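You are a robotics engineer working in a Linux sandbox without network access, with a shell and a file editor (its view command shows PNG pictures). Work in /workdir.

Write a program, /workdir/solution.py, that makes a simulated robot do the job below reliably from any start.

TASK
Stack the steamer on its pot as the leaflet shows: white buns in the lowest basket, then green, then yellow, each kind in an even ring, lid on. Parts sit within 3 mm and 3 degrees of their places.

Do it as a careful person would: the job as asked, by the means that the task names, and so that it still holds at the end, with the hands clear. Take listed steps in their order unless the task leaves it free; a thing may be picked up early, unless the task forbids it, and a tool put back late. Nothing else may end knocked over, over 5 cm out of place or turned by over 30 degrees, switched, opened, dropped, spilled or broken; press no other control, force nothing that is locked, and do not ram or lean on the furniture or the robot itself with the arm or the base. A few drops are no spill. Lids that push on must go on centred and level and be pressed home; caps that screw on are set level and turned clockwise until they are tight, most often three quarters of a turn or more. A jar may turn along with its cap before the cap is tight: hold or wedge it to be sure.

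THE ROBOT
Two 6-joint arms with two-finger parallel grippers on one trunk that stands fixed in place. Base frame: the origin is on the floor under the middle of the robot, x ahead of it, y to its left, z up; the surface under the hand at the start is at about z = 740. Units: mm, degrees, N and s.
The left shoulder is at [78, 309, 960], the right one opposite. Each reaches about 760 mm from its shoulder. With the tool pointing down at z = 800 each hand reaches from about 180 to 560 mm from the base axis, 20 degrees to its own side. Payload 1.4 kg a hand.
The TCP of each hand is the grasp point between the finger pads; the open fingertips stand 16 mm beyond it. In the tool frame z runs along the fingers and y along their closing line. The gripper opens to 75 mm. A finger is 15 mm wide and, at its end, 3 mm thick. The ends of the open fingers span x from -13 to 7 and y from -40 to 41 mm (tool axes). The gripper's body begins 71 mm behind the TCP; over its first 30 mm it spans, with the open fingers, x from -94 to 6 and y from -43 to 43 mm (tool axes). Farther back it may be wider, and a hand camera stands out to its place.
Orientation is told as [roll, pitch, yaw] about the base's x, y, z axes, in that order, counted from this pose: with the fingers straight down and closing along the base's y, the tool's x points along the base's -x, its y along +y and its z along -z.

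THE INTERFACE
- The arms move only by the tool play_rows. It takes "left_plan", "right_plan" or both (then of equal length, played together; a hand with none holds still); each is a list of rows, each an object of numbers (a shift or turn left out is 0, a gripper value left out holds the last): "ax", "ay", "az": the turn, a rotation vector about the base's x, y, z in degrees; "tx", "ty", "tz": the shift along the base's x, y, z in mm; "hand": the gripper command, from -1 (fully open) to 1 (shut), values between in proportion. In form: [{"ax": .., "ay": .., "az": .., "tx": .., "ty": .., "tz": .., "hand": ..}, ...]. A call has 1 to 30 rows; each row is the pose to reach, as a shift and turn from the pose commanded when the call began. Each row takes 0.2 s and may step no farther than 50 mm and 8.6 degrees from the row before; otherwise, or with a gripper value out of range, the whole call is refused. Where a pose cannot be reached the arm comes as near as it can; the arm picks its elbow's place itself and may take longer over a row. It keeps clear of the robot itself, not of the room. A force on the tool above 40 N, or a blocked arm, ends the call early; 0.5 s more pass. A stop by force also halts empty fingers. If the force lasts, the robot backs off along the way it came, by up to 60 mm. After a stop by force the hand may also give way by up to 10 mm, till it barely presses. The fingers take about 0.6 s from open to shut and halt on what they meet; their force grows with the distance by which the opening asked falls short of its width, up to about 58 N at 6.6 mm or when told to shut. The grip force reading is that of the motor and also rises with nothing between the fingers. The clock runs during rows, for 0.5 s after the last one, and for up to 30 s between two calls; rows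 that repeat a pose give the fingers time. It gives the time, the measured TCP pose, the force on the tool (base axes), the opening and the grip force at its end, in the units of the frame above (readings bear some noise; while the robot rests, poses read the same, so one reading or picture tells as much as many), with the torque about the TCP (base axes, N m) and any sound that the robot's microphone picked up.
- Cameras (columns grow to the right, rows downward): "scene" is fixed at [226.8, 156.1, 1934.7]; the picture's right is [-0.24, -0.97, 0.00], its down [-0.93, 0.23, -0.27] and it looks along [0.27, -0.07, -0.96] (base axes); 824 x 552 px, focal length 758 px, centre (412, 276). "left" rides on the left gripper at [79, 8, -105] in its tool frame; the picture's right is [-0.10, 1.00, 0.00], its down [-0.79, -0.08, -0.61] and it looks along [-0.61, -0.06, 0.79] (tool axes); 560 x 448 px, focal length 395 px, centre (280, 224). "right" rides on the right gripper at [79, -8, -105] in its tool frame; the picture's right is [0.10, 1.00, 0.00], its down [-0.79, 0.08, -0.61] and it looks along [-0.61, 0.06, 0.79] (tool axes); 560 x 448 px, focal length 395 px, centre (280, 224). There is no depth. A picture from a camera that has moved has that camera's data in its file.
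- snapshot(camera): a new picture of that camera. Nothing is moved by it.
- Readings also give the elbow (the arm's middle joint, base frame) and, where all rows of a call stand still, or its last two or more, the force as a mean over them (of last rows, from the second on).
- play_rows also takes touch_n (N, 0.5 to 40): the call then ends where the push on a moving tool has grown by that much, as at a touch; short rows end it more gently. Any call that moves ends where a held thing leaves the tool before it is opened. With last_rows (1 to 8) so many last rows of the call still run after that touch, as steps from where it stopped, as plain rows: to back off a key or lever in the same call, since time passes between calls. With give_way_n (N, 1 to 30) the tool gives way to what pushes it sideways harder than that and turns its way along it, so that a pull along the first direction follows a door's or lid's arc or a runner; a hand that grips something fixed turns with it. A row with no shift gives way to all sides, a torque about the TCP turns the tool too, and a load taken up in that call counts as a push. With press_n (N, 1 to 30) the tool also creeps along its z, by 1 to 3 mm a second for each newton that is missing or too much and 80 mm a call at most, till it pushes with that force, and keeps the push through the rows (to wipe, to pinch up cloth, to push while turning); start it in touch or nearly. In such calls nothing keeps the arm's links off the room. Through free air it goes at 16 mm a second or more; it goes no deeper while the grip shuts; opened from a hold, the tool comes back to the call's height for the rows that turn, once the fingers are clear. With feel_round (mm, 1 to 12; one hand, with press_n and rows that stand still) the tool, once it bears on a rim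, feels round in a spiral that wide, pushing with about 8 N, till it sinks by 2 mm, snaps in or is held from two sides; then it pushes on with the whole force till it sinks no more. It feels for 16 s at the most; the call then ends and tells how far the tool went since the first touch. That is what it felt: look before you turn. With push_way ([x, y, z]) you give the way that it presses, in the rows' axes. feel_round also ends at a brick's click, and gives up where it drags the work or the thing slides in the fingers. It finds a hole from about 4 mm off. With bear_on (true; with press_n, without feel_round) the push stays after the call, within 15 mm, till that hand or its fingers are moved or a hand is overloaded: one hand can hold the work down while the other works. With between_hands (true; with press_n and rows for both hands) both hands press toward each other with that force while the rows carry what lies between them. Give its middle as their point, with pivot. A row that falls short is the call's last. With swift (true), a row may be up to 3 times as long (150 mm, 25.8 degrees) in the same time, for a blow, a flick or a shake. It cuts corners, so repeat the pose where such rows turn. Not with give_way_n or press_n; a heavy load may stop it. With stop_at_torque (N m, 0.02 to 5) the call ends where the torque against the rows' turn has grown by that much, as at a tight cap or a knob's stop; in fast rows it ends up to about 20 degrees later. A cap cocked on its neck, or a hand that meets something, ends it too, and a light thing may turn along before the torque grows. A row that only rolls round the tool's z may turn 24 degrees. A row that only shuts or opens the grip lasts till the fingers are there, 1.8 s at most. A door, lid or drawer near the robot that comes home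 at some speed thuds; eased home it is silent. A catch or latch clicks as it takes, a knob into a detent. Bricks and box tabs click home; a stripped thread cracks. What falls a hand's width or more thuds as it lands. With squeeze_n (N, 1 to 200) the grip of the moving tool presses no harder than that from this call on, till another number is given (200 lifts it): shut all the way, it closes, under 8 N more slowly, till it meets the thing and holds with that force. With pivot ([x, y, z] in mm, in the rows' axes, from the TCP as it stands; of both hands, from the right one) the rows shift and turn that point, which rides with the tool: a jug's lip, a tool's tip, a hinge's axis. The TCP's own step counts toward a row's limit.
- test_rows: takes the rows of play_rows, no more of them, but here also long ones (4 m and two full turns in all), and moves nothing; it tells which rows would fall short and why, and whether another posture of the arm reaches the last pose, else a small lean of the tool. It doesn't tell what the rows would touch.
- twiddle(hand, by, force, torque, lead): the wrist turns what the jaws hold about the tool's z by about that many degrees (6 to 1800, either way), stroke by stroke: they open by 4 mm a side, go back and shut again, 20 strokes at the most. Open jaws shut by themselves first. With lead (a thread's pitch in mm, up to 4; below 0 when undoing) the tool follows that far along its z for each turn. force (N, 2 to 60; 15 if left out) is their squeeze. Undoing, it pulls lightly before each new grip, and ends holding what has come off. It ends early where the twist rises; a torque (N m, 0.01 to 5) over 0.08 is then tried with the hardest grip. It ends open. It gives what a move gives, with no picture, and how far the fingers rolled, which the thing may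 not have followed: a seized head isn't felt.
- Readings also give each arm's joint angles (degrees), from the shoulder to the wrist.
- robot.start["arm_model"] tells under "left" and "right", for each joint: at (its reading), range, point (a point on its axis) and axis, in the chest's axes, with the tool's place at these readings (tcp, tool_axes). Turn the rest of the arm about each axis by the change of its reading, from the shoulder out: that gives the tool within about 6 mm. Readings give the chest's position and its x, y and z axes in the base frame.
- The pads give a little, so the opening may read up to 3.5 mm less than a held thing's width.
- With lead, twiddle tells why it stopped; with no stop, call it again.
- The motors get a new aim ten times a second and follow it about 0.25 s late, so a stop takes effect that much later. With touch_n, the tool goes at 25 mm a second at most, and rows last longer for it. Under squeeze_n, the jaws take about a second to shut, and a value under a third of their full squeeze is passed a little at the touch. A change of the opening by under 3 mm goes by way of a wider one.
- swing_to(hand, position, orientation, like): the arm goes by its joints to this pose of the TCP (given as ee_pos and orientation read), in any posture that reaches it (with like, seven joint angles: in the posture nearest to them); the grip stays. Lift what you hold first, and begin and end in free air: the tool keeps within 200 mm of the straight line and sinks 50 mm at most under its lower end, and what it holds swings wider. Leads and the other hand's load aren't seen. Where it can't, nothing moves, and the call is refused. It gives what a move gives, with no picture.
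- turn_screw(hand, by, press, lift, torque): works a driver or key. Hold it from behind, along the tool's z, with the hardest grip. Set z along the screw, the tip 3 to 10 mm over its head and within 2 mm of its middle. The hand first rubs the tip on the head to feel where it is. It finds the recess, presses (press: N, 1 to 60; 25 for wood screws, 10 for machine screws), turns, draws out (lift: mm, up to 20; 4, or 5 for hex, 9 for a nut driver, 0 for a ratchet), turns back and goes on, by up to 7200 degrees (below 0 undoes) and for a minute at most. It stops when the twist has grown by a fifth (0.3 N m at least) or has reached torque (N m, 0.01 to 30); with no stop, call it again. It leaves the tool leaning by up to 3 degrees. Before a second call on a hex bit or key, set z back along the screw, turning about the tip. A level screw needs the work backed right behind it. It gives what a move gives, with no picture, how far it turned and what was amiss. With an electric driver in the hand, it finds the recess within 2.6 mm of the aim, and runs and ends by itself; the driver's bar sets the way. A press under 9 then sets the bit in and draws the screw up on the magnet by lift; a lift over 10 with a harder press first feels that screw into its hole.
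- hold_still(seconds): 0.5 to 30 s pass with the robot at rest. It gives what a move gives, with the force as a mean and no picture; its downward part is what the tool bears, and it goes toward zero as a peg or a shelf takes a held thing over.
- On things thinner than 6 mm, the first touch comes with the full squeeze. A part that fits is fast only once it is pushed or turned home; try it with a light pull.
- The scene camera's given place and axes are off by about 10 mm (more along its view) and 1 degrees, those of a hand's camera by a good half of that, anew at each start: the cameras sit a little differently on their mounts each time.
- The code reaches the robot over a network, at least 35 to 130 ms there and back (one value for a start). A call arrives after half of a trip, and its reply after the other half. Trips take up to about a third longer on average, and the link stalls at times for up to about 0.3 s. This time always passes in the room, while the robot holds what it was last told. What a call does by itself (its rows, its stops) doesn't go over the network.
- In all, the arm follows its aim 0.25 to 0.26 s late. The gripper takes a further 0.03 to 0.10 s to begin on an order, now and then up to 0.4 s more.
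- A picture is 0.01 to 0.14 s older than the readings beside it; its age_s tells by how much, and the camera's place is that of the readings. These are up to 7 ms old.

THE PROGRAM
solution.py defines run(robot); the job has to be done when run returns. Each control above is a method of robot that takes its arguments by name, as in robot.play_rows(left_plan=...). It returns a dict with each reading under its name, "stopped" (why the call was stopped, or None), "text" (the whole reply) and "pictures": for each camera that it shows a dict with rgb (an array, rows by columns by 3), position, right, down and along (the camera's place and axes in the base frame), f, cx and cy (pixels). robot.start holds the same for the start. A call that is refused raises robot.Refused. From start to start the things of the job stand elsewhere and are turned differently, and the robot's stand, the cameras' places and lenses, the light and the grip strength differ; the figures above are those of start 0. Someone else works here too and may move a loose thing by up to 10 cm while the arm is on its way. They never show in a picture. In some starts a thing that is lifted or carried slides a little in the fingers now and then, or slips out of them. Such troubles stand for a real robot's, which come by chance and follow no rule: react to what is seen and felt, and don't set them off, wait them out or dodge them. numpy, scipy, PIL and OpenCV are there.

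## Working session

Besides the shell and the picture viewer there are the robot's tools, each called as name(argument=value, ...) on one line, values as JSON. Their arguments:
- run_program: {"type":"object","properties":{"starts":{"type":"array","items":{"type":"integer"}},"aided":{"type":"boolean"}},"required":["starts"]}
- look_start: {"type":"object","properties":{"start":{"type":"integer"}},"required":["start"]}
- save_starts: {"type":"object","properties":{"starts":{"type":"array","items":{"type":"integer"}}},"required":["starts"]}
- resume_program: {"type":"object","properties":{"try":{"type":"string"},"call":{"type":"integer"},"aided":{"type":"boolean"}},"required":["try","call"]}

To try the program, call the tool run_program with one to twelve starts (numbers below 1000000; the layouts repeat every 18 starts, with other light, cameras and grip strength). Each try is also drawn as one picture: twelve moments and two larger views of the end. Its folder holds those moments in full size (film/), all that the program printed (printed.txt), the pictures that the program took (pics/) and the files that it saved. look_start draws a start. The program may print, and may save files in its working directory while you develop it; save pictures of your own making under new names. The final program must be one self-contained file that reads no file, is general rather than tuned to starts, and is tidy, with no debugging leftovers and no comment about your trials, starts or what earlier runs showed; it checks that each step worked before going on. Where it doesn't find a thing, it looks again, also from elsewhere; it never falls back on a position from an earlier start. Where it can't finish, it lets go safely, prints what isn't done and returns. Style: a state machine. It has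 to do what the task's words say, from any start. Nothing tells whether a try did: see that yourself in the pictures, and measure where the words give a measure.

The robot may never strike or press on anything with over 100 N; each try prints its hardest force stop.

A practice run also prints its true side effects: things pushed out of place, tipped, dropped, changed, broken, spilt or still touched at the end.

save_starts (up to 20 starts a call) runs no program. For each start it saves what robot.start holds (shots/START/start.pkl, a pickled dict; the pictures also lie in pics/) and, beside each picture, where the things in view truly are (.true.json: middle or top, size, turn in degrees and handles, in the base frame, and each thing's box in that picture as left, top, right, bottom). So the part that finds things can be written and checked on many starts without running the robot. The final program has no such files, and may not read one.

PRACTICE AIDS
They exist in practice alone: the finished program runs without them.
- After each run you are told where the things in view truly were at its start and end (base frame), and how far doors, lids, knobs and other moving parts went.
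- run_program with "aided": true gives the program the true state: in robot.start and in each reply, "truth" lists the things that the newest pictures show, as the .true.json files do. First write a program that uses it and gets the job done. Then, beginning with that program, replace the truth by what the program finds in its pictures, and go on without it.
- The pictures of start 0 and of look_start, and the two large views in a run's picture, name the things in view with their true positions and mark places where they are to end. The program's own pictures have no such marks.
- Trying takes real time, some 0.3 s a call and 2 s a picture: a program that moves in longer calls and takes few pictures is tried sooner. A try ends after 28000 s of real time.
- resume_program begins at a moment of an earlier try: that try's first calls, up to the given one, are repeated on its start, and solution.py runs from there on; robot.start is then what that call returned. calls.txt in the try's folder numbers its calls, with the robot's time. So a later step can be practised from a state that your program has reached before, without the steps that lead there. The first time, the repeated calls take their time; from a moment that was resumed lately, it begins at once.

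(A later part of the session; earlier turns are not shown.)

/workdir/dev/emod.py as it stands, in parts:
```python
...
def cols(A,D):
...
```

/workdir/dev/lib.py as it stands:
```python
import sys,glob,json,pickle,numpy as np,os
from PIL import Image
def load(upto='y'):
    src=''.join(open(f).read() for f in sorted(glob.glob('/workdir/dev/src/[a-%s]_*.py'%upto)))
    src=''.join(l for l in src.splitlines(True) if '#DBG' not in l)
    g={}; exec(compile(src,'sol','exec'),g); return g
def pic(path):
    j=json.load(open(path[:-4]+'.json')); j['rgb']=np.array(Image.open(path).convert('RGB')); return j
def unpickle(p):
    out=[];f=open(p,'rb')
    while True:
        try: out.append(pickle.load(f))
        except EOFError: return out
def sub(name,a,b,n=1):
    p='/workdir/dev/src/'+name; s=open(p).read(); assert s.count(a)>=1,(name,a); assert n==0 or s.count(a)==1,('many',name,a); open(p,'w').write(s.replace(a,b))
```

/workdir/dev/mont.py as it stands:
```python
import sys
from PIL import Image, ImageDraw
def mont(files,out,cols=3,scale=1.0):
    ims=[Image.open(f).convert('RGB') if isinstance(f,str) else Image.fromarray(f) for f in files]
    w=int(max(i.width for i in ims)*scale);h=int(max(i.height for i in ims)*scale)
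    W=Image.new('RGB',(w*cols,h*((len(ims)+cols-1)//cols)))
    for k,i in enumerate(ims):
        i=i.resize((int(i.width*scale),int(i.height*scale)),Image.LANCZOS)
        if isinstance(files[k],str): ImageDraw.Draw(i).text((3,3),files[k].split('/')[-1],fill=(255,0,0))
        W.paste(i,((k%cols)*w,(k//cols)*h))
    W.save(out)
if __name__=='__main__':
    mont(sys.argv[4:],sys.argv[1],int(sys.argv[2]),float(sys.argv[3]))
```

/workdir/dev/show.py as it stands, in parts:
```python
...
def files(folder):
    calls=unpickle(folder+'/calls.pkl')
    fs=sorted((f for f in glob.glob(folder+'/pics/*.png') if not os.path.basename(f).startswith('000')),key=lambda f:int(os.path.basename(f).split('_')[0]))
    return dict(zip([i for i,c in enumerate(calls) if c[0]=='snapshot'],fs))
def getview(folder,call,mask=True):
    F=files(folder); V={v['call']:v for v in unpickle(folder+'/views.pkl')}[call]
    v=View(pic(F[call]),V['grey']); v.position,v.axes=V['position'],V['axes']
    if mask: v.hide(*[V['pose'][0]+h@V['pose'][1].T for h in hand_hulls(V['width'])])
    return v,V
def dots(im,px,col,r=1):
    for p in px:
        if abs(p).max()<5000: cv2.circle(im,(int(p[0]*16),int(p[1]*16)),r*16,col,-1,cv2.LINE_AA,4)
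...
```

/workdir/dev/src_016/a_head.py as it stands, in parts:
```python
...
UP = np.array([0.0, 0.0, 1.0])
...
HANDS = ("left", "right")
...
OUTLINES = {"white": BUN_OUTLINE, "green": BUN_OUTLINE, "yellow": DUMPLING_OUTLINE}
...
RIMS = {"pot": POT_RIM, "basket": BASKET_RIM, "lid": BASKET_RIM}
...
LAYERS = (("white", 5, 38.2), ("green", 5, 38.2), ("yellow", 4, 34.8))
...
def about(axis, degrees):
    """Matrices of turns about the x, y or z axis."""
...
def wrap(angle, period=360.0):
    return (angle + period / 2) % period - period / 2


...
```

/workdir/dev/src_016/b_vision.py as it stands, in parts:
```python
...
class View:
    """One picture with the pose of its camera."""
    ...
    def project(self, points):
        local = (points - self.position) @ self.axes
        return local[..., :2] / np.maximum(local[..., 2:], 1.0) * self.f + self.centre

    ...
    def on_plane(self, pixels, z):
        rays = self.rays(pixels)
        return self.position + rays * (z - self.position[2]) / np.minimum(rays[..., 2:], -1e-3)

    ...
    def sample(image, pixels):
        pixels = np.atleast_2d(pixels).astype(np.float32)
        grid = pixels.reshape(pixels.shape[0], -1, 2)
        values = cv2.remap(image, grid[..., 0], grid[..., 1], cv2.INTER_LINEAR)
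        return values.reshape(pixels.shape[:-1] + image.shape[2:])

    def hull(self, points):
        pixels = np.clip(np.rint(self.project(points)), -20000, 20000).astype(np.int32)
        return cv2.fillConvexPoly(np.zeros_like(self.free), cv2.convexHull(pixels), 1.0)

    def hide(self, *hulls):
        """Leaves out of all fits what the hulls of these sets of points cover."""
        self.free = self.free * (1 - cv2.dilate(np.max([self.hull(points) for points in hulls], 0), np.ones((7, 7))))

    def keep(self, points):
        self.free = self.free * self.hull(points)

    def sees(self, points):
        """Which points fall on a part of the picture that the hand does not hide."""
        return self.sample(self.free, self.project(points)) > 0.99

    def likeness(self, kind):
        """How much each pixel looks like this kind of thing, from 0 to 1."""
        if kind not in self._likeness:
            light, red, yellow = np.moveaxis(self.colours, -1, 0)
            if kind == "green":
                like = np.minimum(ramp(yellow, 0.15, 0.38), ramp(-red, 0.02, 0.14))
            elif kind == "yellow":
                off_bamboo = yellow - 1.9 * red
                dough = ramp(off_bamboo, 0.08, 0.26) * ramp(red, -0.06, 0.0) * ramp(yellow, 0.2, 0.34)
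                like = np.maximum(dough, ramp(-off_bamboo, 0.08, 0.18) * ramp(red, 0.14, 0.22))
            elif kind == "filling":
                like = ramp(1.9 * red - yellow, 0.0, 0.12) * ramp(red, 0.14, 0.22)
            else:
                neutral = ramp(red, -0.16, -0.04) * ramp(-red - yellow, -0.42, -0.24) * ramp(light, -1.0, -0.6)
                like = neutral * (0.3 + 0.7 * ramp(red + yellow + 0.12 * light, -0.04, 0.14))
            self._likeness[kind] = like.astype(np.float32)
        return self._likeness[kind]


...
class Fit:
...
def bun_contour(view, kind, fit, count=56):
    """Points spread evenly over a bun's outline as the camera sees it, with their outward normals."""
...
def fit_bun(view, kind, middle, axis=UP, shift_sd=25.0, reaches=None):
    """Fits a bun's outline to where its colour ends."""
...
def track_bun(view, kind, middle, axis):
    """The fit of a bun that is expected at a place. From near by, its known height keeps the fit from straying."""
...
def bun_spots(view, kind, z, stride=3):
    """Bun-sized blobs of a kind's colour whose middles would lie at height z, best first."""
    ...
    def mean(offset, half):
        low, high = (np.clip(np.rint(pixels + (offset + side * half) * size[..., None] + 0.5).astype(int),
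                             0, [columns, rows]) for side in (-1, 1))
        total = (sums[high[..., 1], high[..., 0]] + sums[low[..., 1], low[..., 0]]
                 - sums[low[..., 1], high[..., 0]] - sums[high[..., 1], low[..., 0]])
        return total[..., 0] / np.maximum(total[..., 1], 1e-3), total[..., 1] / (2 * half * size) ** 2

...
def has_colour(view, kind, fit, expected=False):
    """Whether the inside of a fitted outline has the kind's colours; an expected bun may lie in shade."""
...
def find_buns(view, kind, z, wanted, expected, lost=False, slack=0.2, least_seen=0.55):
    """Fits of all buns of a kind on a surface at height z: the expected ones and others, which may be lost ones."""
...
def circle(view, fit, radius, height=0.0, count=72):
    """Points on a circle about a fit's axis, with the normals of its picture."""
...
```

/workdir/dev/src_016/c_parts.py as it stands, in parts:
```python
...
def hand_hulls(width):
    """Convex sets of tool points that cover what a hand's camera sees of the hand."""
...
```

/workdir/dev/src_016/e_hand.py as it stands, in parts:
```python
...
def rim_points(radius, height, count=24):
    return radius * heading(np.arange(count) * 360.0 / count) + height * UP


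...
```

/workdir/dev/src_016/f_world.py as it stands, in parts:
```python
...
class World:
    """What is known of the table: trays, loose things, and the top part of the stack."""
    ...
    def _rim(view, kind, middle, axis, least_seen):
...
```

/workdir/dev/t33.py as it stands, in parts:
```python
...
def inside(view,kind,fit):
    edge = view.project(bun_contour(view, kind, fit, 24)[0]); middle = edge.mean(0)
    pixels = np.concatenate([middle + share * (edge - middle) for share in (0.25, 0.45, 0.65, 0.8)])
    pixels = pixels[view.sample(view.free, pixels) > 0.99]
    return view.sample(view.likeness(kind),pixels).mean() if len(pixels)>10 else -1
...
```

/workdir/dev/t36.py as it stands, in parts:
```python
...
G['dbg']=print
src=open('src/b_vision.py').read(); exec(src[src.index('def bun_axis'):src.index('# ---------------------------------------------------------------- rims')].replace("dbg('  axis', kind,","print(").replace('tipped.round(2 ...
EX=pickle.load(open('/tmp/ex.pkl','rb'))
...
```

```bash
cd /workdir/dev; cat > t70.py <<'E'
from show import *
np.set_printoptions(precision=1,suppress=True,linewidth=200)
folder='/workdir/runs/016_start70'
ims=[]
for c in (669,691,695):
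    v,V=getview(folder,c)
    top=[t for t in V['things'] if t[4]][0]
    v.keep(top[1]+rim_points(65,0,48))
    z=top[1][2]-43
    print(c,[s.round(1) for s in bun_spots(v,'yellow',z+13)])
    like=(v.likeness('yellow')*255).astype(np.uint8); im=np.dstack([like]*3)
    for s in bun_spots(v,'yellow',z+13)[:3]:
        f=fit_bun(v,'yellow',s); print('  ',f.origin,round(f.support,2),round(f.seen,2),has_colour(v,'yellow',f))
        dots(im,v.project(bun_contour(v,'yellow',f,24)[0]),(255,0,0))
    for t in V['things']:
        if t[0]=='yellow' and np.linalg.norm(t[1]-top[1])<80:
            f=track_bun(v,'yellow',t[1],UP); print('  track',t[1],f.origin,round(f.support,2),round(f.seen,2),has_colour(v,'yellow',f,True))
            dots(im,v.project(bun_contour(v,'yellow',f,24)[0]),(0,255,0))
    ims+= [cv2.resize(im[60:240,220:400],None,fx=2.4,fy=2.4), cv2.resize(v.rgb.astype(np.uint8)[60:240,220:400],None,fx=2.4,fy=2.4)]
mont(ims[::2]+ims[1::2],'/tmp/m.png',3,1.0)
E
python3 t70.py
```

```text
669 [array([477.4,  90.7, 925.6]), array([515.8, 125.2, 925.6])]
   [482.9  93.1 894.7] 0.59 1.0 True
   [517.3 120.1 927.8] 0.77 1.0 True
  track [483.7  88.1 925.3] [482.2  88.8 926.3] 0.74 1.0 True
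  track [519.9 119.3 925.7] [517.4 120.2 927.4] 0.75 1.0 False
691 [array([479.2,  89.4, 925. ]), array([516.6, 126.1, 925. ])]
   [484.6  90.3 895.3] 0.54 1.0 True
   [522.9 127.6 899.2] 0.48 1.0 True
  track [518.5 120.  926.1] [517.9 120.7 928. ] 0.77 1.0 False
  track [483.4  86.4 925.1] [483.6  87.1 924.6] 0.7 1.0 True
695 [array([479.4,  87.3, 925.1]), array([515.7, 122.4, 925.1])]
   [483.9  85.6 893.5] 0.56 1.0 False
   [523.7 122.  895.8] 0.57 1.0 True
  track [483.5  86.  925.1] [483.9  86.4 922.4] 0.64 1.0 True
```

View /tmp/m.png

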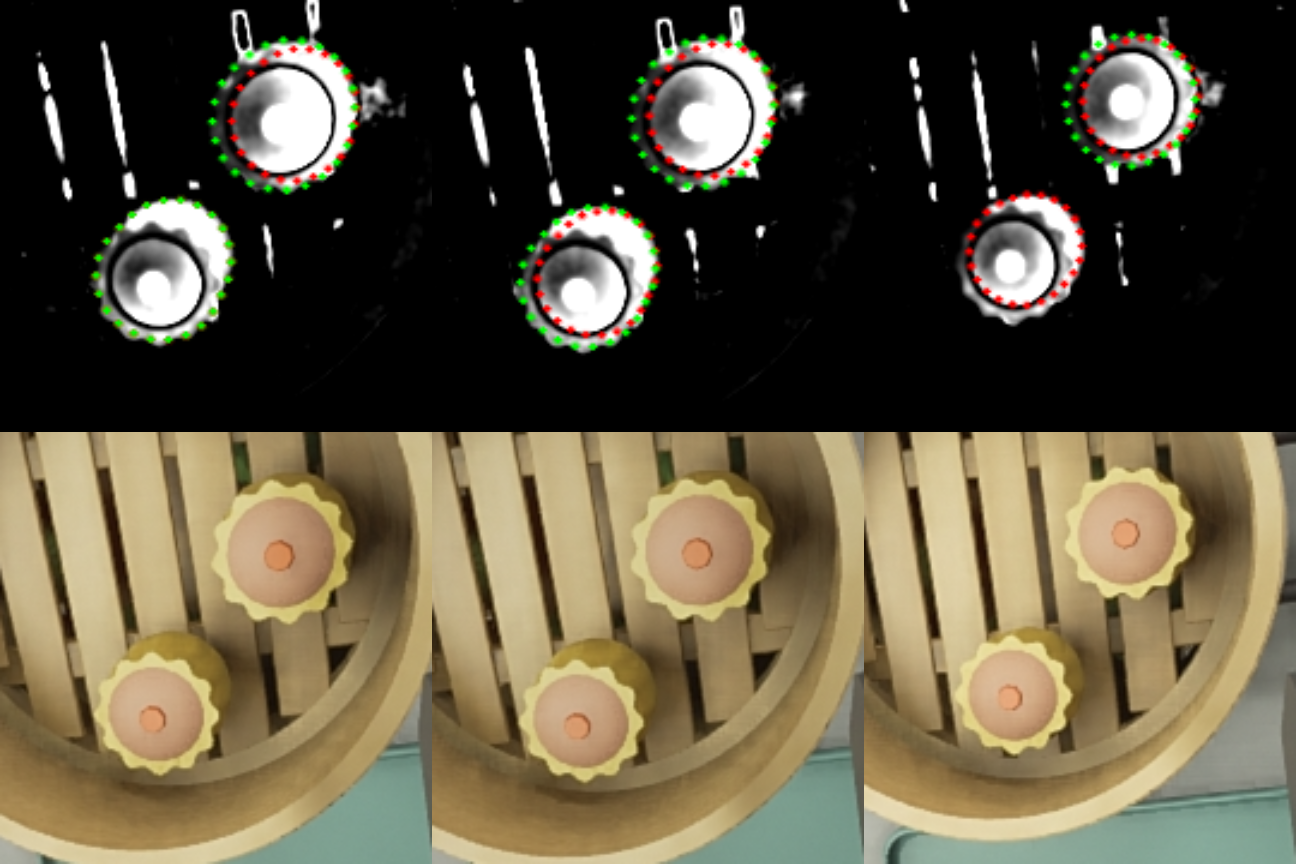

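```bash
cd /workdir/dev; ls ../runs | tr '\n' ' '; cat > t71.py <<'E'
from show import *
np.set_printoptions(precision=2,suppress=True,linewidth=200)
out=[]
for folder in sorted(glob.glob('/workdir/runs/01[3-6]_start*')):
    try: F=files(folder); VV=unpickle(folder+'/views.pkl')
    except Exception as e: continue
    for V in VV:
        tops=[t for t in V['things'] if t[4] and t[0]=='basket']
        if not tops or V['hold'] or V['width']<70 or V['call'] not in F: continue
        m=tops[0][1]
        if np.linalg.norm(V['position']-m)>330: continue
        B=[t for t in V['things'] if t[0] in OUTLINES and np.linalg.norm((t[1]-m)[:2])<64 and t[3][2]==1]
        if not B: continue
        out.append((folder,F[V['call']],V,m,B))
pickle.dump(out,open('/tmp/inside.pkl','wb'))
print(len(out),{k:sum(o[4][0][0]==k for o in out) for k in OUTLINES})
E
python3 t71.py
```

```text
002_start6 003_start0 004_start8 005_start0 006_start0 006_start11 006_start4 007_start11 008_start11 009_start11 010_start11 011_start11 011_start4 011_start6 012_start7 012_start8 013_start19 013_start20 013_start26 014_start1 015_start38 015_start39 015_start40 015_start41 015_start44 015_start45 015_start46 015_start48 015_start50 015_start51 015_start52 015_start53 016_start54 016_start55 016_start57 016_start59 016_start60 016_start61 016_start62 016_start65 016_start66 016_start67 016_start69 016_start70 985 {'white': 488, 'green': 288, 'yellow': 209}
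```

```bash
cd /workdir/dev; cat > t72.py <<'E'
from show import *
np.set_printoptions(precision=2,suppress=True,linewidth=200)
D=pickle.load(open('/tmp/inside.pkl','rb'))
def mk(o):
    folder,f,V,m,B=o
    v=View(pic(f),V['grey']); v.position,v.axes=V['position'],V['axes']; v.hide(*[V['pose'][0]+h@V['pose'][1].T for h in hand_hulls(V['width'])])
    fit=World._rim(v,'basket',m,UP,0.28)
    if fit is not None: v.position=v.position+m-fit.origin
    v.keep(m+rim_points(65,0,48)); return v
if __name__=='__main__':
  res={}
  for i,o in enumerate(D):
    folder,f,V,m,B=o
    if B[0][0]!='yellow' and i%3: continue
    v=mk(o)
    for b in B:
        if not v.sees(b[1][None]).all(): continue
        fit=track_bun(v,b[0],b[1],UP)
        if fit.seen<0.4 or np.linalg.norm(fit.origin-b[1])>9: continue
        edge=v.project(bun_contour(v,b[0],fit,24)[0]); mid=edge.mean(0)
        px=np.concatenate([mid+s*(edge-mid) for s in (.25,.45,.65,.8)]); like=v.sample(v.likeness(b[0]),px)
        res.setdefault((b[0],folder[-7:]),[]).append((fit.support,like.mean(),fit.origin[2]-(m[2]-30)))
  for k in sorted(res):
    a=np.array(res[k]); print(k,len(a),'sup',np.percentile(a[:,0],[0,10,50]),'like',np.percentile(a[:,1],[0,10,50]),'dz',np.percentile(a[:,2],[0,50,100]))
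E
python3 t72.py
```

```text
('green', 'start38') 5 sup [0.75 0.77 0.82] like [0.98 0.99 1.  ] dz [-5.39 -0.04  0.93]
('green', 'start39') 33 sup [0.5  0.56 0.77] like [0.77 0.91 0.98] dz [-6.84 -0.41  5.51]
('green', 'start40') 9 sup [0.79 0.79 0.82] like [0.99 1.   1.  ] dz [-3.9   0.26  1.37]
('green', 'start41') 12 sup [0.   0.   0.81] like [0. 0. 1.] dz [-5.43  0.04  1.35]
('green', 'start45') 8 sup [0.86 0.87 0.91] like [0.99 0.99 1.  ] dz [-3.36  1.19  2.98]
('green', 'start46') 7 sup [0.79 0.82 0.86] like [0.99 0.99 1.  ] dz [-4.14  1.27  2.21]
('green', 'start48') 18 sup [0.71 0.76 0.88] like [0.99 0.99 1.  ] dz [-3.89  1.01  5.11]
('green', 'start50') 4 sup [0.75 0.77 0.81] like [1. 1. 1.] dz [-5.84 -4.26  0.92]
('green', 'start51') 8 sup [0.75 0.76 0.85] like [0.99 0.99 1.  ] dz [-5.95  0.21  1.98]
('green', 'start52') 22 sup [0.71 0.75 0.86] like [0.75 0.87 1.  ] dz [-5.32 -0.57  2.57]
('green', 'start53') 10 sup [0.8  0.8  0.88] like [0.98 0.99 1.  ] dz [-7.97 -0.05  1.86]
('green', 'start54') 9 sup [0.79 0.79 0.82] like [0.98 0.99 1.  ] dz [-7.52 -3.14  1.69]
('green', 'start55') 5 sup [0.84 0.85 0.88] like [0.98 0.99 1.  ] dz [-3.89  1.37  1.84]
('green', 'start57') 9 sup [0.82 0.88 0.91] like [0.98 0.99 1.  ] dz [-2.77  1.65  2.19]
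('green', 'start59') 8 sup [0.   0.01 0.46] like [0.  0.  0.5] dz [-4.47  0.09  1.49]
('green', 'start60') 5 sup [0.77 0.82 0.91] like [0.99 1.   1.  ] dz [-2.88  0.22  0.82]
('green', 'start61') 8 sup [0.61 0.66 0.72] like [0.98 0.99 1.  ] dz [-6.6  -2.81  1.18]
('green', 'start62') 9 sup [0.   0.   0.06] like [0. 0. 0.] dz [-6.2  -0.25  0.62]
('green', 'start65') 5 sup [0.82 0.82 0.83] like [0.99 0.99 1.  ] dz [-6.35 -2.92  1.18]
('green', 'start66') 10 sup [0.   0.   0.42] like [0.   0.   0.49] dz [-4.49  0.08  1.84]
('green', 'start67') 8 sup [0.79 0.85 0.88] like [0.99 0.99 1.  ] dz [-3.1   0.82  1.73]
('green', 'start69') 11 sup [0.68 0.75 0.82] like [0.98 0.98 1.  ] dz [-5.57  0.83  2.93]
('green', 'start70') 11 sup [0.77 0.77 0.82] like [0.97 0.97 1.  ] dz [-6.45  1.62  2.49]
('white', 'start19') 3 sup [0.86 0.86 0.86] like [0.94 0.94 0.95] dz [-0.14  0.25  1.99]
('white', 'start20') 87 sup [0.47 0.59 0.79] like [0.57 0.87 0.93] dz [-2.85  5.36 10.17]
('white', 'start26') 36 sup [0.59 0.69 0.89] like [0.71 0.85 0.93] dz [-1.    2.05  5.39]
('white', 'start38') 22 sup [0.66 0.68 0.84] like [0.83 0.84 0.86] dz [0.62 3.22 6.08]
('white', 'start39') 7 sup [0.42 0.55 0.82] like [0.71 0.71 0.72] dz [-3.16  2.46  8.31]
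('white', 'start40') 3 sup [0.39 0.49 0.88] like [0.39 0.5  0.96] dz [-0.82 -0.11 -0.02]
('white', 'start41') 7 sup [0.79 0.8  0.87] like [0.8  0.82 0.89] dz [-0.68  1.37  2.14]
('white', 'start44') 61 sup [0.66 0.74 0.86] like [0.51 0.85 0.92] dz [-4.75  1.3   5.56]
('white', 'start45') 7 sup [0.84 0.87 0.93] like [0.83 0.84 0.88] dz [-0.67  1.6   2.74]
('white', 'start46') 7 sup [0.52 0.66 0.86] like [0.83 0.84 0.85] dz [-2.51  1.6   6.97]
('white', 'start48') 9 sup [0.57 0.61 0.71] like [0.91 0.92 0.93] dz [1.19 3.76 8.94]
('white', 'start50') 7 sup [0.6  0.66 0.88] like [0.9  0.9  0.91] dz [-0.15  2.81  6.17]
('white', 'start51') 4 sup [0.78 0.79 0.84] like [0.95 0.95 0.96] dz [0.77 1.6  1.98]
('white', 'start52') 11 sup [0.43 0.66 0.84] like [0.86 0.87 0.9 ] dz [-0.01  2.29  4.43]
('white', 'start53') 2 sup [0.88 0.88 0.9 ] like [0.93 0.94 0.95] dz [-0.43 -0.18  0.07]
('white', 'start54') 9 sup [0.49 0.59 0.77] like [0.91 0.91 0.92] dz [1.27 2.48 4.79]
('white', 'start55') 6 sup [0.71 0.8  0.95] like [0.9  0.9  0.92] dz [-1.76  0.33  3.01]
('white', 'start57') 7 sup [0.52 0.65 0.77] like [0.84 0.84 0.86] dz [1.26 2.37 9.  ]
('white', 'start59') 7 sup [0.71 0.77 0.85] like [0.83 0.83 0.88] dz [1.03 1.9  2.52]
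('white', 'start60') 5 sup [0.75 0.77 0.84] like [0.94 0.95 0.97] dz [-0.17  0.6   1.46]
('white', 'start61') 7 sup [0.52 0.59 0.8 ] like [0.87 0.87 0.88] dz [1.89 3.33 9.06]
('white', 'start62') 7 sup [0.61 0.72 0.84] like [0.89 0.89 0.91] dz [0.79 2.7  6.24]
('white', 'start65') 7 sup [0.58 0.68 0.77] like [0.89 0.89 0.9 ] dz [0.73 2.71 5.97]
('white', 'start66') 7 sup [0.45 0.58 0.87] like [0.84 0.84 0.86] dz [1.72 3.94 4.6 ]
('white', 'start67') 7 sup [0.09 0.09 0.15] like [0.01 0.01 0.02] dz [-0.58  0.8   4.52]
('white', 'start69') 9 sup [0.46 0.46 0.8 ] like [0.85 0.87 0.88] dz [0.12 2.31 6.62]
('white', 'start70') 12 sup [0.11 0.16 0.63] like [0.12 0.15 0.77] dz [0.58 3.72 8.16]
('yellow', 'start38') 21 sup [0.54 0.64 0.8 ] like [0.84 0.86 0.89] dz [-2.65  2.45  6.59]
('yellow', 'start40') 13 sup [0.61 0.66 0.73] like [0.86 0.89 0.92] dz [-2.18  1.42  4.54]
('yellow', 'start41') 41 sup [0.   0.08 0.66] like [0.   0.17 0.9 ] dz [-2.66  1.49  5.64]
('yellow', 'start45') 17 sup [0.62 0.65 0.75] like [0.86 0.86 0.91] dz [-0.71  1.21  4.96]
('yellow', 'start46') 47 sup [0.59 0.64 0.74] like [0.75 0.78 0.8 ] dz [-2.35  1.55  7.42]
('yellow', 'start48') 32 sup [0.47 0.59 0.71] like [0.57 0.61 0.88] dz [-3.01  1.17  7.  ]
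('yellow', 'start50') 20 sup [0.59 0.67 0.75] like [0.86 0.86 0.9 ] dz [-1.82  2.52  4.84]
('yellow', 'start51') 17 sup [0.61 0.65 0.74] like [0.86 0.88 0.91] dz [-2.56  1.96  5.66]
('yellow', 'start53') 13 sup [0.57 0.62 0.73] like [0.84 0.87 0.9 ] dz [-3.4   3.45  5.95]
('yellow', 'start54') 20 sup [0.03 0.05 0.71] like [0.01 0.02 0.9 ] dz [-0.08  2.13  6.34]
('yellow', 'start55') 14 sup [0.02 0.03 0.64] like [0.   0.01 0.91] dz [-5.24  0.57  5.43]
('yellow', 'start57') 14 sup [0.   0.01 0.65] like [0.   0.01 0.82] dz [-3.14  0.12  3.72]
('yellow', 'start59') 25 sup [0.   0.   0.66] like [0.  0.  0.9] dz [-2.28  0.44  4.33]
('yellow', 'start60') 14 sup [0.   0.   0.72] like [0.  0.  0.9] dz [-3.87  0.32  4.52]
('yellow', 'start61') 18 sup [0.   0.02 0.69] like [0.   0.   0.85] dz [-0.32  1.72  6.09]
('yellow', 'start62') 19 sup [0.03 0.04 0.71] like [0.   0.01 0.88] dz [-3.94  0.44  7.21]
('yellow', 'start65') 19 sup [0.01 0.02 0.7 ] like [0.   0.01 0.9 ] dz [-2.05  2.67  6.03]
('yellow', 'start66') 22 sup [0.   0.   0.65] like [0.   0.   0.84] dz [-1.95  0.72  5.88]
('yellow', 'start67') 26 sup [0.02 0.04 0.73] like [0.   0.01 0.9 ] dz [-3.01  1.39  6.  ]
('yellow', 'start69') 23 sup [0.   0.05 0.77] like [0.   0.01 0.88] dz [-1.61  2.05  6.79]
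('yellow', 'start70') 31 sup [0.62 0.64 0.7 ] like [0.6  0.62 0.67] dz [-2.91  1.86  6.33]
```

```bash
cd /workdir/dev; cat > t73.py <<'E'
from t72 import *
S={}
for i,o in enumerate(D):
    folder,f,V,m,B=o
    if B[0][0]!='yellow': continue
    v=mk(o); ins=np.zeros_like(v.free); near=np.zeros_like(v.free); fill=np.zeros_like(v.free); nearfill=np.zeros_like(v.free); ok=True
    for b in B:
        fit=track_bun(v,b[0],b[1],UP)
        if fit.support<0.55 : ok=False; break
        h=v.hull(bun_contour(v,'yellow',fit)[0]); ins=np.maximum(ins,cv2.erode(h,np.ones((9,9)))); near=np.maximum(near,cv2.dilate(h,np.ones((9,9))))
        h=v.hull(np.vstack([circle(v,fit,11.5,13)[0],circle(v,fit,5,17)[0]])); fill=np.maximum(fill,cv2.erode(h,np.ones((9,9)))); nearfill=np.maximum(nearfill,cv2.dilate(h,np.ones((7,7))))
    if not ok: continue
    fr=v.free>0
    for name,mask in (('dough',(ins>0)&(nearfill==0)),('fill',fill>0),('bamboo',near==0)):
        c=v.colours[mask&fr]; S.setdefault((folder[-2:],name),[]).append(np.c_[c,c[:,0]+v.grey[0]][::(40 if name=='bamboo' else 3)])
S={k:np.vstack(x) for k,x in S.items()}
pickle.dump(S,open('/tmp/cols.pkl','wb'))
ims=[]
for s in sorted({k[0] for k in S}):
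    im=np.full((240,300,3),255,np.uint8)
    for name,col in (('bamboo',(120,120,120)),('dough',(200,160,0)),('fill',(255,0,0))):
        c=S[s,name]; x=((c[:,3]-3.6)*150).astype(int); y=(170-200*(c[:,2]-1.9*c[:,1])).astype(int); k=(x>=0)&(x<300)&(y>=0)&(y<240)
        im[y[k],x[k]]=col
    for yy in (0.08,0.26,-0.08,-0.18): cv2.line(im,(0,int(170-200*yy)),(300,int(170-200*yy)),(0,0,255),1)
    cv2.putText(im,s,(5,20),0,0.7,(255,0,0),2); ims.append(im)
mont(ims,'/tmp/m.png',5,1.0)
E
python3 t73.py
```

```text
(no output)
```

View /tmp/m.png

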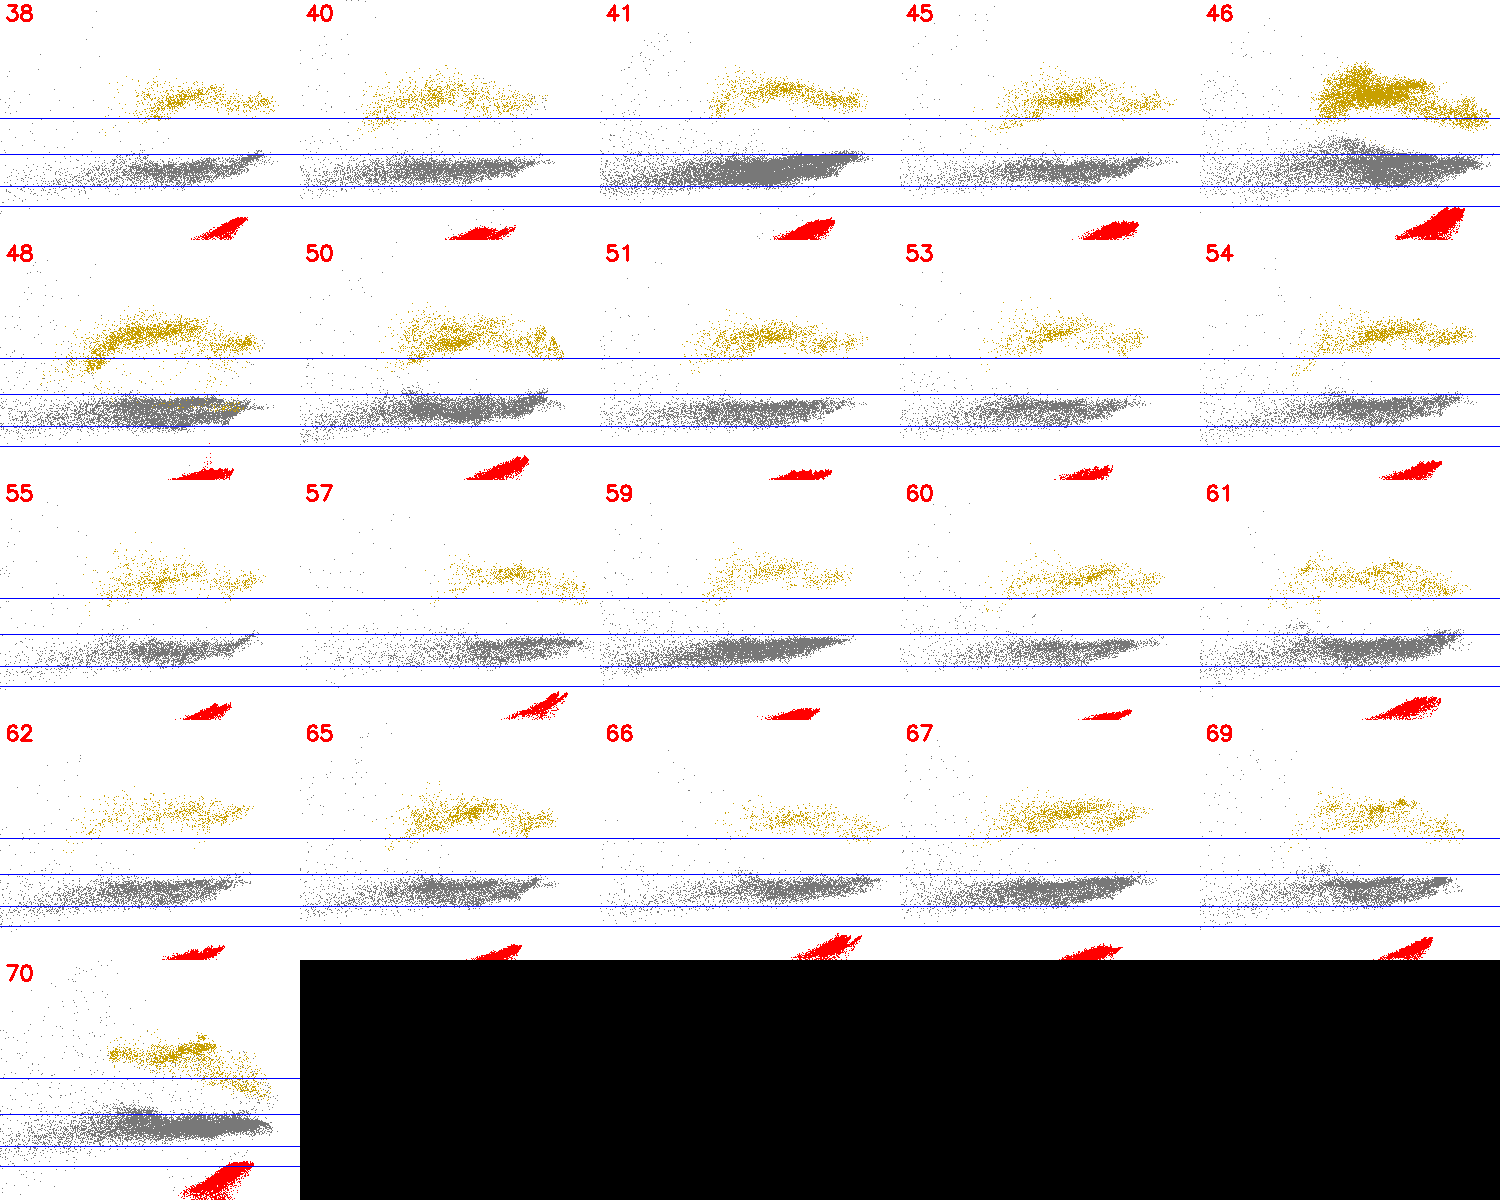

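```bash
cd /workdir/dev; cat > t74.py <<'E'
from show import *
np.set_printoptions(precision=2,suppress=True,linewidth=200)
S=pickle.load(open('/tmp/cols.pkl','rb'))
for s in ('70','46','57','66','38'):
  for name in ('dough','fill','bamboo'):
    c=S[s,name]; row=[]
    for lo in (4.4,4.7,5.0,5.15,5.25,5.35):
        k=(c[:,3]>lo)&(c[:,3]<lo+0.1)
        row.append('%.2f/%.2f'%tuple(np.median(c[k,1:3],0)) if k.sum()>5 else '   --    ')
    print(s,'%6s'%name,*row,'grey %.2f'%np.median(c[:,3]-c[:,0]))
E
python3 t74.py; python3 - <<'E'
import sys; sys.path.insert(0,'/workdir/dev')
from show import *
for r in sorted(glob.glob('/workdir/runs/01[5-6]_start*')):
    VV=unpickle(r+'/views.pkl'); print(r[-2:],[np.round([V['grey'] for V in VV if V['hand']==h][-1],2).tolist() for h in HANDS])
E
```

```text
70  dough 0.24/0.83 0.20/0.75 0.14/0.56 0.09/0.43 0.08/0.37 0.07/0.31 grey 5.11
70   fill    --     0.40/0.31 0.23/0.18 0.17/0.14 0.16/0.13    --     grey 5.11
70 bamboo 0.21/0.41 0.18/0.38 0.13/0.26 0.10/0.22 0.09/0.19 0.07/0.17 grey 5.11
46  dough 0.27/0.85 0.22/0.79 0.17/0.74 0.12/0.51 0.10/0.46 0.08/0.42 grey 5.15
46   fill    --     0.44/0.33 0.26/0.19 0.22/0.16 0.20/0.15 0.18/0.14 grey 5.15
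46 bamboo 0.21/0.41 0.18/0.35 0.16/0.34 0.13/0.26 0.11/0.24 0.09/0.20 grey 5.15
57  dough    --     0.23/0.82 0.16/0.70 0.14/0.61 0.11/0.52 0.10/0.49 grey 5.14
57   fill    --        --     0.28/0.19 0.24/0.17 0.21/0.16 0.20/0.15 grey 5.14
57 bamboo 0.20/0.38 0.18/0.33 0.16/0.30 0.16/0.32 0.13/0.27 0.11/0.24 grey 5.14
66  dough 0.24/0.79 0.20/0.71 0.15/0.62 0.12/0.56 0.10/0.49 0.09/0.48 grey 5.11
66   fill    --        --     0.27/0.20 0.23/0.17 0.22/0.17    --     grey 5.11
66 bamboo 0.20/0.36 0.19/0.35 0.17/0.32 0.14/0.28 0.12/0.27 0.11/0.25 grey 5.11
38  dough 0.24/0.77 0.20/0.73 0.15/0.66 0.11/0.53 0.09/0.52 0.08/0.49 grey 5.14
38   fill    --        --     0.27/0.20 0.23/0.17    --        --     grey 5.14
38 bamboo 0.20/0.36 0.19/0.36 0.15/0.30 0.14/0.29 0.11/0.27 0.08/0.22 grey 5.14
38 [[5.139999866485596, 0.05000000074505806, 0.07000000029802322], [5.190000057220459, 0.05000000074505806, 0.05999999865889549]]
39 [[5.190000057220459, 0.019999999552965164, 0.03999999910593033], [5.159999847412109, 0.019999999552965164, 0.019999999552965164]]
40 [[4.909999847412109, 0.009999999776482582, 0.03999999910593033], [5.039999961853027, -0.0, 0.03999999910593033]]
41 [[5.070000171661377, 0.05000000074505806, 0.05999999865889549], [4.980000019073486, 0.019999999552965164, 0.03999999910593033]]
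44 [[4.869999885559082, -0.009999999776482582, 0.0], [5.019999980926514, -0.009999999776482582, 0.029999999329447746]]
45 [[5.010000228881836, -0.009999999776482582, 0.029999999329447746], [4.980000019073486, 0.03999999910593033, 0.05000000074505806]]
46 [[5.150000095367432, -0.019999999552965164, -0.0], [5.179999828338623, 0.0, 0.029999999329447746]]
48 [[4.880000114440918, -0.009999999776482582, 0.029999999329447746], [4.980000019073486, -0.029999999329447746, 0.019999999552965164]]
50 [[4.880000114440918, 0.019999999552965164, 0.05999999865889549], [4.920000076293945, 0.019999999552965164, 0.05999999865889549]]
51 [[4.929999828338623, 0.009999999776482582, 0.009999999776482582], [5.0, -0.029999999329447746, -0.009999999776482582]]
52 [[5.019999980926514, 0.0, 0.05000000074505806], [4.940000057220459, 0.019999999552965164, 0.05000000074505806]]
53 [[4.909999847412109, 0.009999999776482582, 0.03999999910593033], [5.099999904632568, 0.0, 0.05000000074505806]]
54 [[4.900000095367432, 0.03999999910593033, 0.07999999821186066], [4.980000019073486, 0.029999999329447746, 0.05999999865889549]]
55 [[5.019999980926514, 0.009999999776482582, 0.03999999910593033], [5.079999923706055, -0.009999999776482582, 0.019999999552965164]]
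57 [[5.139999866485596, -0.05999999865889549, -0.019999999552965164], [5.110000133514404, 0.019999999552965164, 0.03999999910593033]]
59 [[4.880000114440918, 0.009999999776482582, 0.07000000029802322], [4.949999809265137, -0.029999999329447746, 0.07000000029802322]]
60 [[5.010000228881836, -0.009999999776482582, 0.019999999552965164], [5.010000228881836, 0.03999999910593033, 0.029999999329447746]]
61 [[5.019999980926514, 0.029999999329447746, 0.05000000074505806], [5.090000152587891, -0.009999999776482582, 0.05000000074505806]]
62 [[4.929999828338623, 0.019999999552965164, 0.10000000149011612], [4.989999771118164, 0.019999999552965164, 0.07999999821186066]]
65 [[4.96999979019165, 0.009999999776482582, 0.03999999910593033], [4.940000057220459, 0.0, 0.05999999865889549]]
66 [[5.110000133514404, -0.029999999329447746, 0.019999999552965164], [5.010000228881836, -0.03999999910593033, 0.019999999552965164]]
67 [[4.929999828338623, 0.05000000074505806, 0.07000000029802322], [4.889999866485596, -0.0, 0.03999999910593033]]
69 [[5.019999980926514, 0.019999999552965164, 0.07999999821186066], [5.099999904632568, 0.05999999865889549, 0.09000000357627869]]
70 [[5.110000133514404, -0.0, 0.07000000029802322], [5.190000057220459, -0.019999999552965164, 0.05000000074505806]]
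```

```bash
cd /workdir/dev; cat > t75.py <<'E'
from t72 import *
S={}
for i,o in enumerate(D):
    folder,f,V,m,B=o
    if B[0][0]!='white' or folder[-11:-8]<'015' or (folder[-2:] in('44',) and i%5): continue
    v=mk(o); ins=np.zeros_like(v.free); near=np.zeros_like(v.free); ok=True
    for b in B:
        fit=track_bun(v,b[0],b[1],UP)
        if fit.support<0.4 : ok=False; break
        h=v.hull(bun_contour(v,'white',fit)[0]); ins=np.maximum(ins,cv2.erode(h,np.ones((9,9)))); near=np.maximum(near,cv2.dilate(h,np.ones((9,9))))
    if not ok: continue
    fr=v.free>0
    for name,mask in (('white',(ins>0)),('bamboo',near==0)):
        c=v.colours[mask&fr]; S.setdefault((folder[-2:],name),[]).append(np.c_[c,c[:,0]+v.grey[0]][::(20 if name=='bamboo' else 5)])
S={k:np.vstack(x) for k,x in S.items()}
pickle.dump(S,open('/tmp/colw.pkl','wb'))
ims=[]
for s in sorted({k[0] for k in S}):
    im=np.full((240,300,3),255,np.uint8)
    for name,col in (('bamboo',(200,160,0)),('white',(255,0,0))):
        c=S[s,name]; x=((c[:,3]-3.6)*150).astype(int); y=(220-300*(c[:,2]+c[:,1])).astype(int); k=(x>=0)&(x<300)&(y>=0)&(y<240)
        im[y[k],x[k]]=col
    for yy in (0.0,0.24,0.42): cv2.line(im,(0,int(220-300*yy)),(300,int(220-300*yy)),(0,0,255),1)
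    for xx in (5.05,5.35): cv2.line(im,(int((xx-3.6)*150),0),(int((xx-3.6)*150),240),(0,0,255),1)
    cv2.putText(im,s,(5,20),0,0.7,(255,0,0),2); ims.append(im)
mont(ims,'/tmp/m.png',6,0.85)
E
python3 t75.py
```

```text
(no output)
```

View /tmp/m.png

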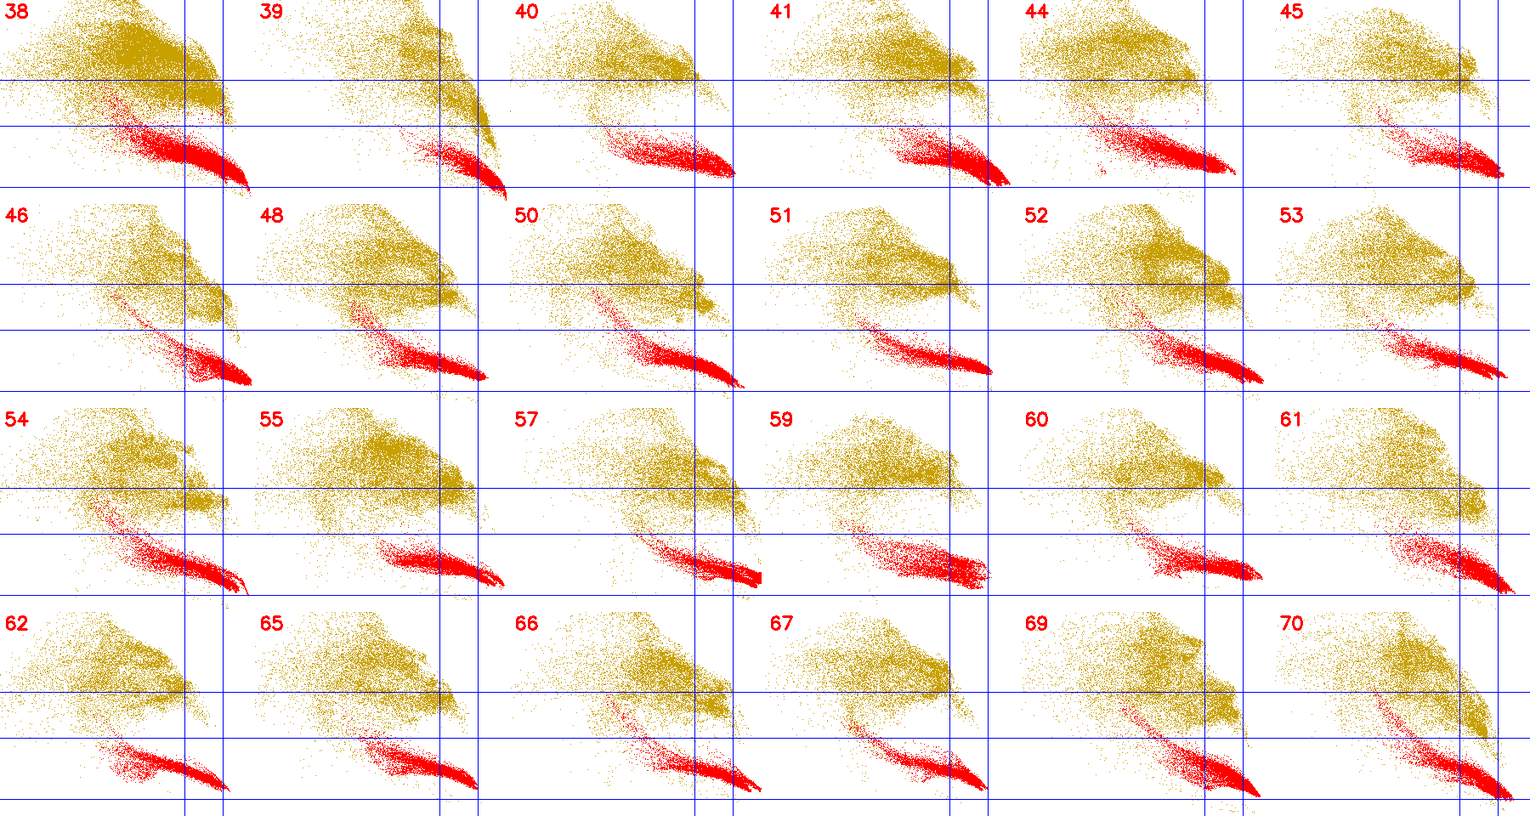

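```bash
cd /workdir/dev; cat > t76.py <<'E'
"""in-stack finder against truth"""
from t72 import *
NM={'white':'pork bun','green':'spinach bun','yellow':'open dumpling'}
import os
if not os.path.exists('/tmp/inside2.pkl'):
    E=[]
    for i,o in enumerate(D):
        folder,f,V,m,B=o
        if not V['truth'] or folder[-11:-8]<'015': continue
        top=[t for t in V['things'] if t[4]][0]; level=round((m[2]-815)/47); kind=LAYERS[level-1][0]
        if B[0][0]!=kind or any(t[0] in RIMS and not t[4] and np.linalg.norm((t[1]-m)[:2])<64 for t in V['things']): continue
        T=[t for t in V['truth'] if t['name']=='bamboo basket' and abs(t['centre'][2]-788-47*level)<2 and np.hypot(*(np.array(t['centre'][:2])-m[:2]))<30]
        if not T: continue
        T=T[0]; R=about(2,wrap(top[2]-T['yaw']-90,180))
        tb=[m+R@np.r_[np.array(t['centre'][:2])-T['centre'][:2],-30] for t in V['truth'] if t['name']==NM[kind] and abs(t['centre'][2]-T['centre'][2])<6 and np.hypot(*(np.array(t['centre'][:2])-T['centre'][:2]))<60]
        if not tb: continue
        v=mk(o); E.append((folder,f,V['grey'],v.position,v.axes,np.packbits(v.free>0.5),m,kind,[b[1] for b in B],tb,V['call']))
    cnt={}; E2=[]
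    for e in E:
        cnt[e[0],e[7]]=cnt.get((e[0],e[7]),0)+1
        if cnt[e[0],e[7]]<=6: E2.append(e)
    pickle.dump(E2,open('/tmp/inside2.pkl','wb'))
E=pickle.load(open('/tmp/inside2.pkl','rb'))
class Bn:
    def __init__(s,m): s.middle,s.axis=m,UP
def view_of(e):
    v=View(pic(e[1]),e[2]); v.position,v.axes=e[3],e[4]; v.free=np.unpackbits(e[5]).reshape(448,560).astype(np.float32); return v
def evaluate(find,verbose=False):
    R={}
    for e in E:
        folder,_,_,_,_,_,m,kind,bel,tb,call=e; v=view_of(e)
        for mode,exp in (('track',[Bn(b) for b in bel]),('blind',[])):
            fits=find(v,kind,m,exp); P=[v.on_plane(v.project(f.origin),m[2]-30) for f in fits]
            r=R.setdefault((kind,mode),dict(n=0,miss=[],false=[],err=[],sup=[],dz=[]))
            for t in tb:
                if not v.sees(t+rim_points(12,0,6)).all(): continue
                r['n']+=1; d=[np.linalg.norm(p-t) for p in P]
                if d and min(d)<5: k=np.argmin(d); r['err'].append((P[k]-t)[:2]); r['sup'].append(fits[k].support); r['dz'].append(fits[k].origin[2]-t[2])
                else: r['miss'].append(folder[-2:]+':%d'%call)
            r['false']+=[folder[-2:]+':%d'%call for p in P if min(np.linalg.norm(p-t) for t in tb+bel)>8]
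    for k,r in sorted(R.items()):
        a=np.array(r['err']); print(*k,r['n'],'miss',len(r['miss']),'false',len(r['false']),'mean',a.mean(0),'sd',a.std(0),'>1.7:',(np.linalg.norm(a,axis=1)>1.7).sum(),'sup',np.percentile(r['sup'],[2,10,50]),'dz',np.percentile(r['dz'],[1,50,99]).round(1),*(r['miss'][:6]+['|']+r['false'][:4] if verbose else []))
if __name__=='__main__':
    print(len(E))
    evaluate(lambda v,kind,m,exp: find_buns(v,kind,m[2]-43,lambda p:np.linalg.norm((p-m)[:2])<64,exp,False,0.1,0.4),True)
E
time python3 t76.py
```

```text
378
green blind 327 miss 0 false 0 mean [ 0.13 -0.05] sd [0.49 0.47] >1.7: 0 sup [0.62 0.67 0.74] dz [-9.5  0.   2.5] |
green track 327 miss 0 false 0 mean [ 0.11 -0.02] sd [0.48 0.47] >1.7: 0 sup [0.71 0.75 0.84] dz [-7.5  0.6  2.3] |
white blind 365 miss 12 false 0 mean [ 0.13 -0.07] sd [0.55 0.53] >1.7: 6 sup [0.51 0.61 0.75] dz [-7.3  1.7 12.2] 39:254 39:254 46:189 46:189 50:354 52:274 |
white track 365 miss 8 false 0 mean [ 0.1  -0.07] sd [0.52 0.53] >1.7: 3 sup [0.61 0.7  0.86] dz [-3.3  1.5  9.6] 39:254 46:189 46:189 50:354 52:274 57:241 |
yellow blind 150 miss 8 false 5 mean [-0.12 -0.04] sd [0.57 0.51] >1.7: 3 sup [0.51 0.53 0.65] dz [-12.8   2.8   7.9] 48:1234 51:727 55:574 62:555 67:665 69:784 | 40:743 40:743 70:1297 70:1331
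yellow track 150 miss 6 false 5 mean [-0.11 -0.05] sd [0.55 0.51] >1.7: 2 sup [0.58 0.62 0.75] dz [-9.3  2.2  7. ] 48:1234 62:555 67:665 69:784 70:1325 70:1327 | 40:743 40:743 70:1297 70:1331
real	2m46.802s
user	2m39.084s
sys	0m6.332s
```

```bash
cd /workdir/dev; python3 - <<'E'
from lib import *
sub('b_vision.py','''            light, red, yellow = np.moveaxis(self.colours, -1, 0)
            if kind == "green":''','''            # The cameras wash the colour out of what is brightly lit.
            light, vivid = self.light, np.interp(self.light + self.grey[0], (4.9, 5.2, 5.45), (1, 1.35, 2.2))
            red, yellow = vivid * np.moveaxis(self.colours[..., 1:], -1, 0)
            if kind == "green":''')
E
cat > t77.py <<'E'
import t76
from t76 import *
var=sys.argv[1]
if 'z' in var:
    def fb(view,kind,middle,axis=UP,shift_sd=25.0,reaches=None,_f=G['fit_bun']):
        return _f(view,kind,middle,axis,(20,20,3.0),reaches)
    G['fit_bun']=fb
if 'c' in var:
    old=View.likeness
    def lk(self,kind):
        new=kind not in self._likeness; l=old(self,kind)
        if new and kind=='yellow': l=self._likeness[kind]=cv2.morphologyEx(l,cv2.MORPH_CLOSE,np.ones((4,4)))
        return l
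    View.likeness=lk
evaluate(lambda v,kind,m,exp: find_buns(v,kind,m[2]-43,lambda p:np.linalg.norm((p-m)[:2])<64,exp,False,0.1,0.4),True)
E
python3 t77.py v > /tmp/a.txt & python3 t77.py z > /tmp/b.txt; wait; cat /tmp/a.txt; echo; cat /tmp/b.txt
```

```text
green blind 327 miss 0 false 0 mean [ 0.14 -0.05] sd [0.5  0.47] >1.7: 0 sup [0.62 0.67 0.74] dz [-9.1  0.   2.5] |
green track 327 miss 0 false 0 mean [ 0.11 -0.02] sd [0.48 0.47] >1.7: 0 sup [0.71 0.75 0.84] dz [-7.5  0.6  2.3] |
white blind 365 miss 6 false 0 mean [ 0.07 -0.06] sd [0.52 0.53] >1.7: 8 sup [0.54 0.61 0.76] dz [-8.5  1.5 12.2] 39:254 39:254 50:183 50:354 52:274 61:204 |
white track 365 miss 4 false 0 mean [ 0.04 -0.06] sd [0.49 0.52] >1.7: 2 sup [0.63 0.7  0.86] dz [-3.   1.4  8.6] 39:254 50:354 52:274 61:204 |
yellow blind 150 miss 8 false 5 mean [-0.05 -0.03] sd [0.56 0.46] >1.7: 1 sup [0.49 0.54 0.65] dz [-4.   2.9  8. ] 38:844 48:1234 51:727 53:541 55:574 60:585 | 40:743 40:743 70:1297 70:1331
yellow track 150 miss 3 false 5 mean [-0.05 -0.04] sd [0.56 0.47] >1.7: 0 sup [0.57 0.64 0.75] dz [-4.2  2.2  6.9] 48:1234 62:555 67:665 | 40:743 40:743 70:1297 70:1331

green blind 327 miss 1 false 0 mean [ 0.04 -0.  ] sd [0.44 0.47] >1.7: 0 sup [0.51 0.6  0.72] dz [-2.1  0.4  1.2] 38:651 |
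green track 327 miss 0 false 0 mean [ 0.04 -0.  ] sd [0.43 0.46] >1.7: 0 sup [0.61 0.71 0.82] dz [-2.1  0.4  1.4] |
white blind 365 miss 10 false 0 mean [-0.   -0.06] sd [0.48 0.51] >1.7: 1 sup [0.51 0.58 0.76] dz [-0.6  0.6  1.8] 39:254 39:254 46:189 50:183 50:329 50:354 |
white track 365 miss 8 false 0 mean [-0.01 -0.06] sd [0.47 0.51] >1.7: 1 sup [0.61 0.68 0.86] dz [-0.7  0.7  2.1] 39:254 46:189 50:329 50:354 52:274 61:204 |
yellow blind 150 miss 4 false 5 mean [-0.13 -0.11] sd [0.56 0.5 ] >1.7: 0 sup [0.47 0.53 0.63] dz [-1.1  0.5  1.9] 38:844 48:1234 62:555 69:784 | 40:743 40:743 70:1297 70:1331
yellow track 150 miss 3 false 5 mean [-0.12 -0.11] sd [0.56 0.5 ] >1.7: 0 sup [0.56 0.62 0.73] dz [-1.   0.5  2.3] 38:844 62:555 69:784 | 40:743 40:743 70:1297 70:1331
```

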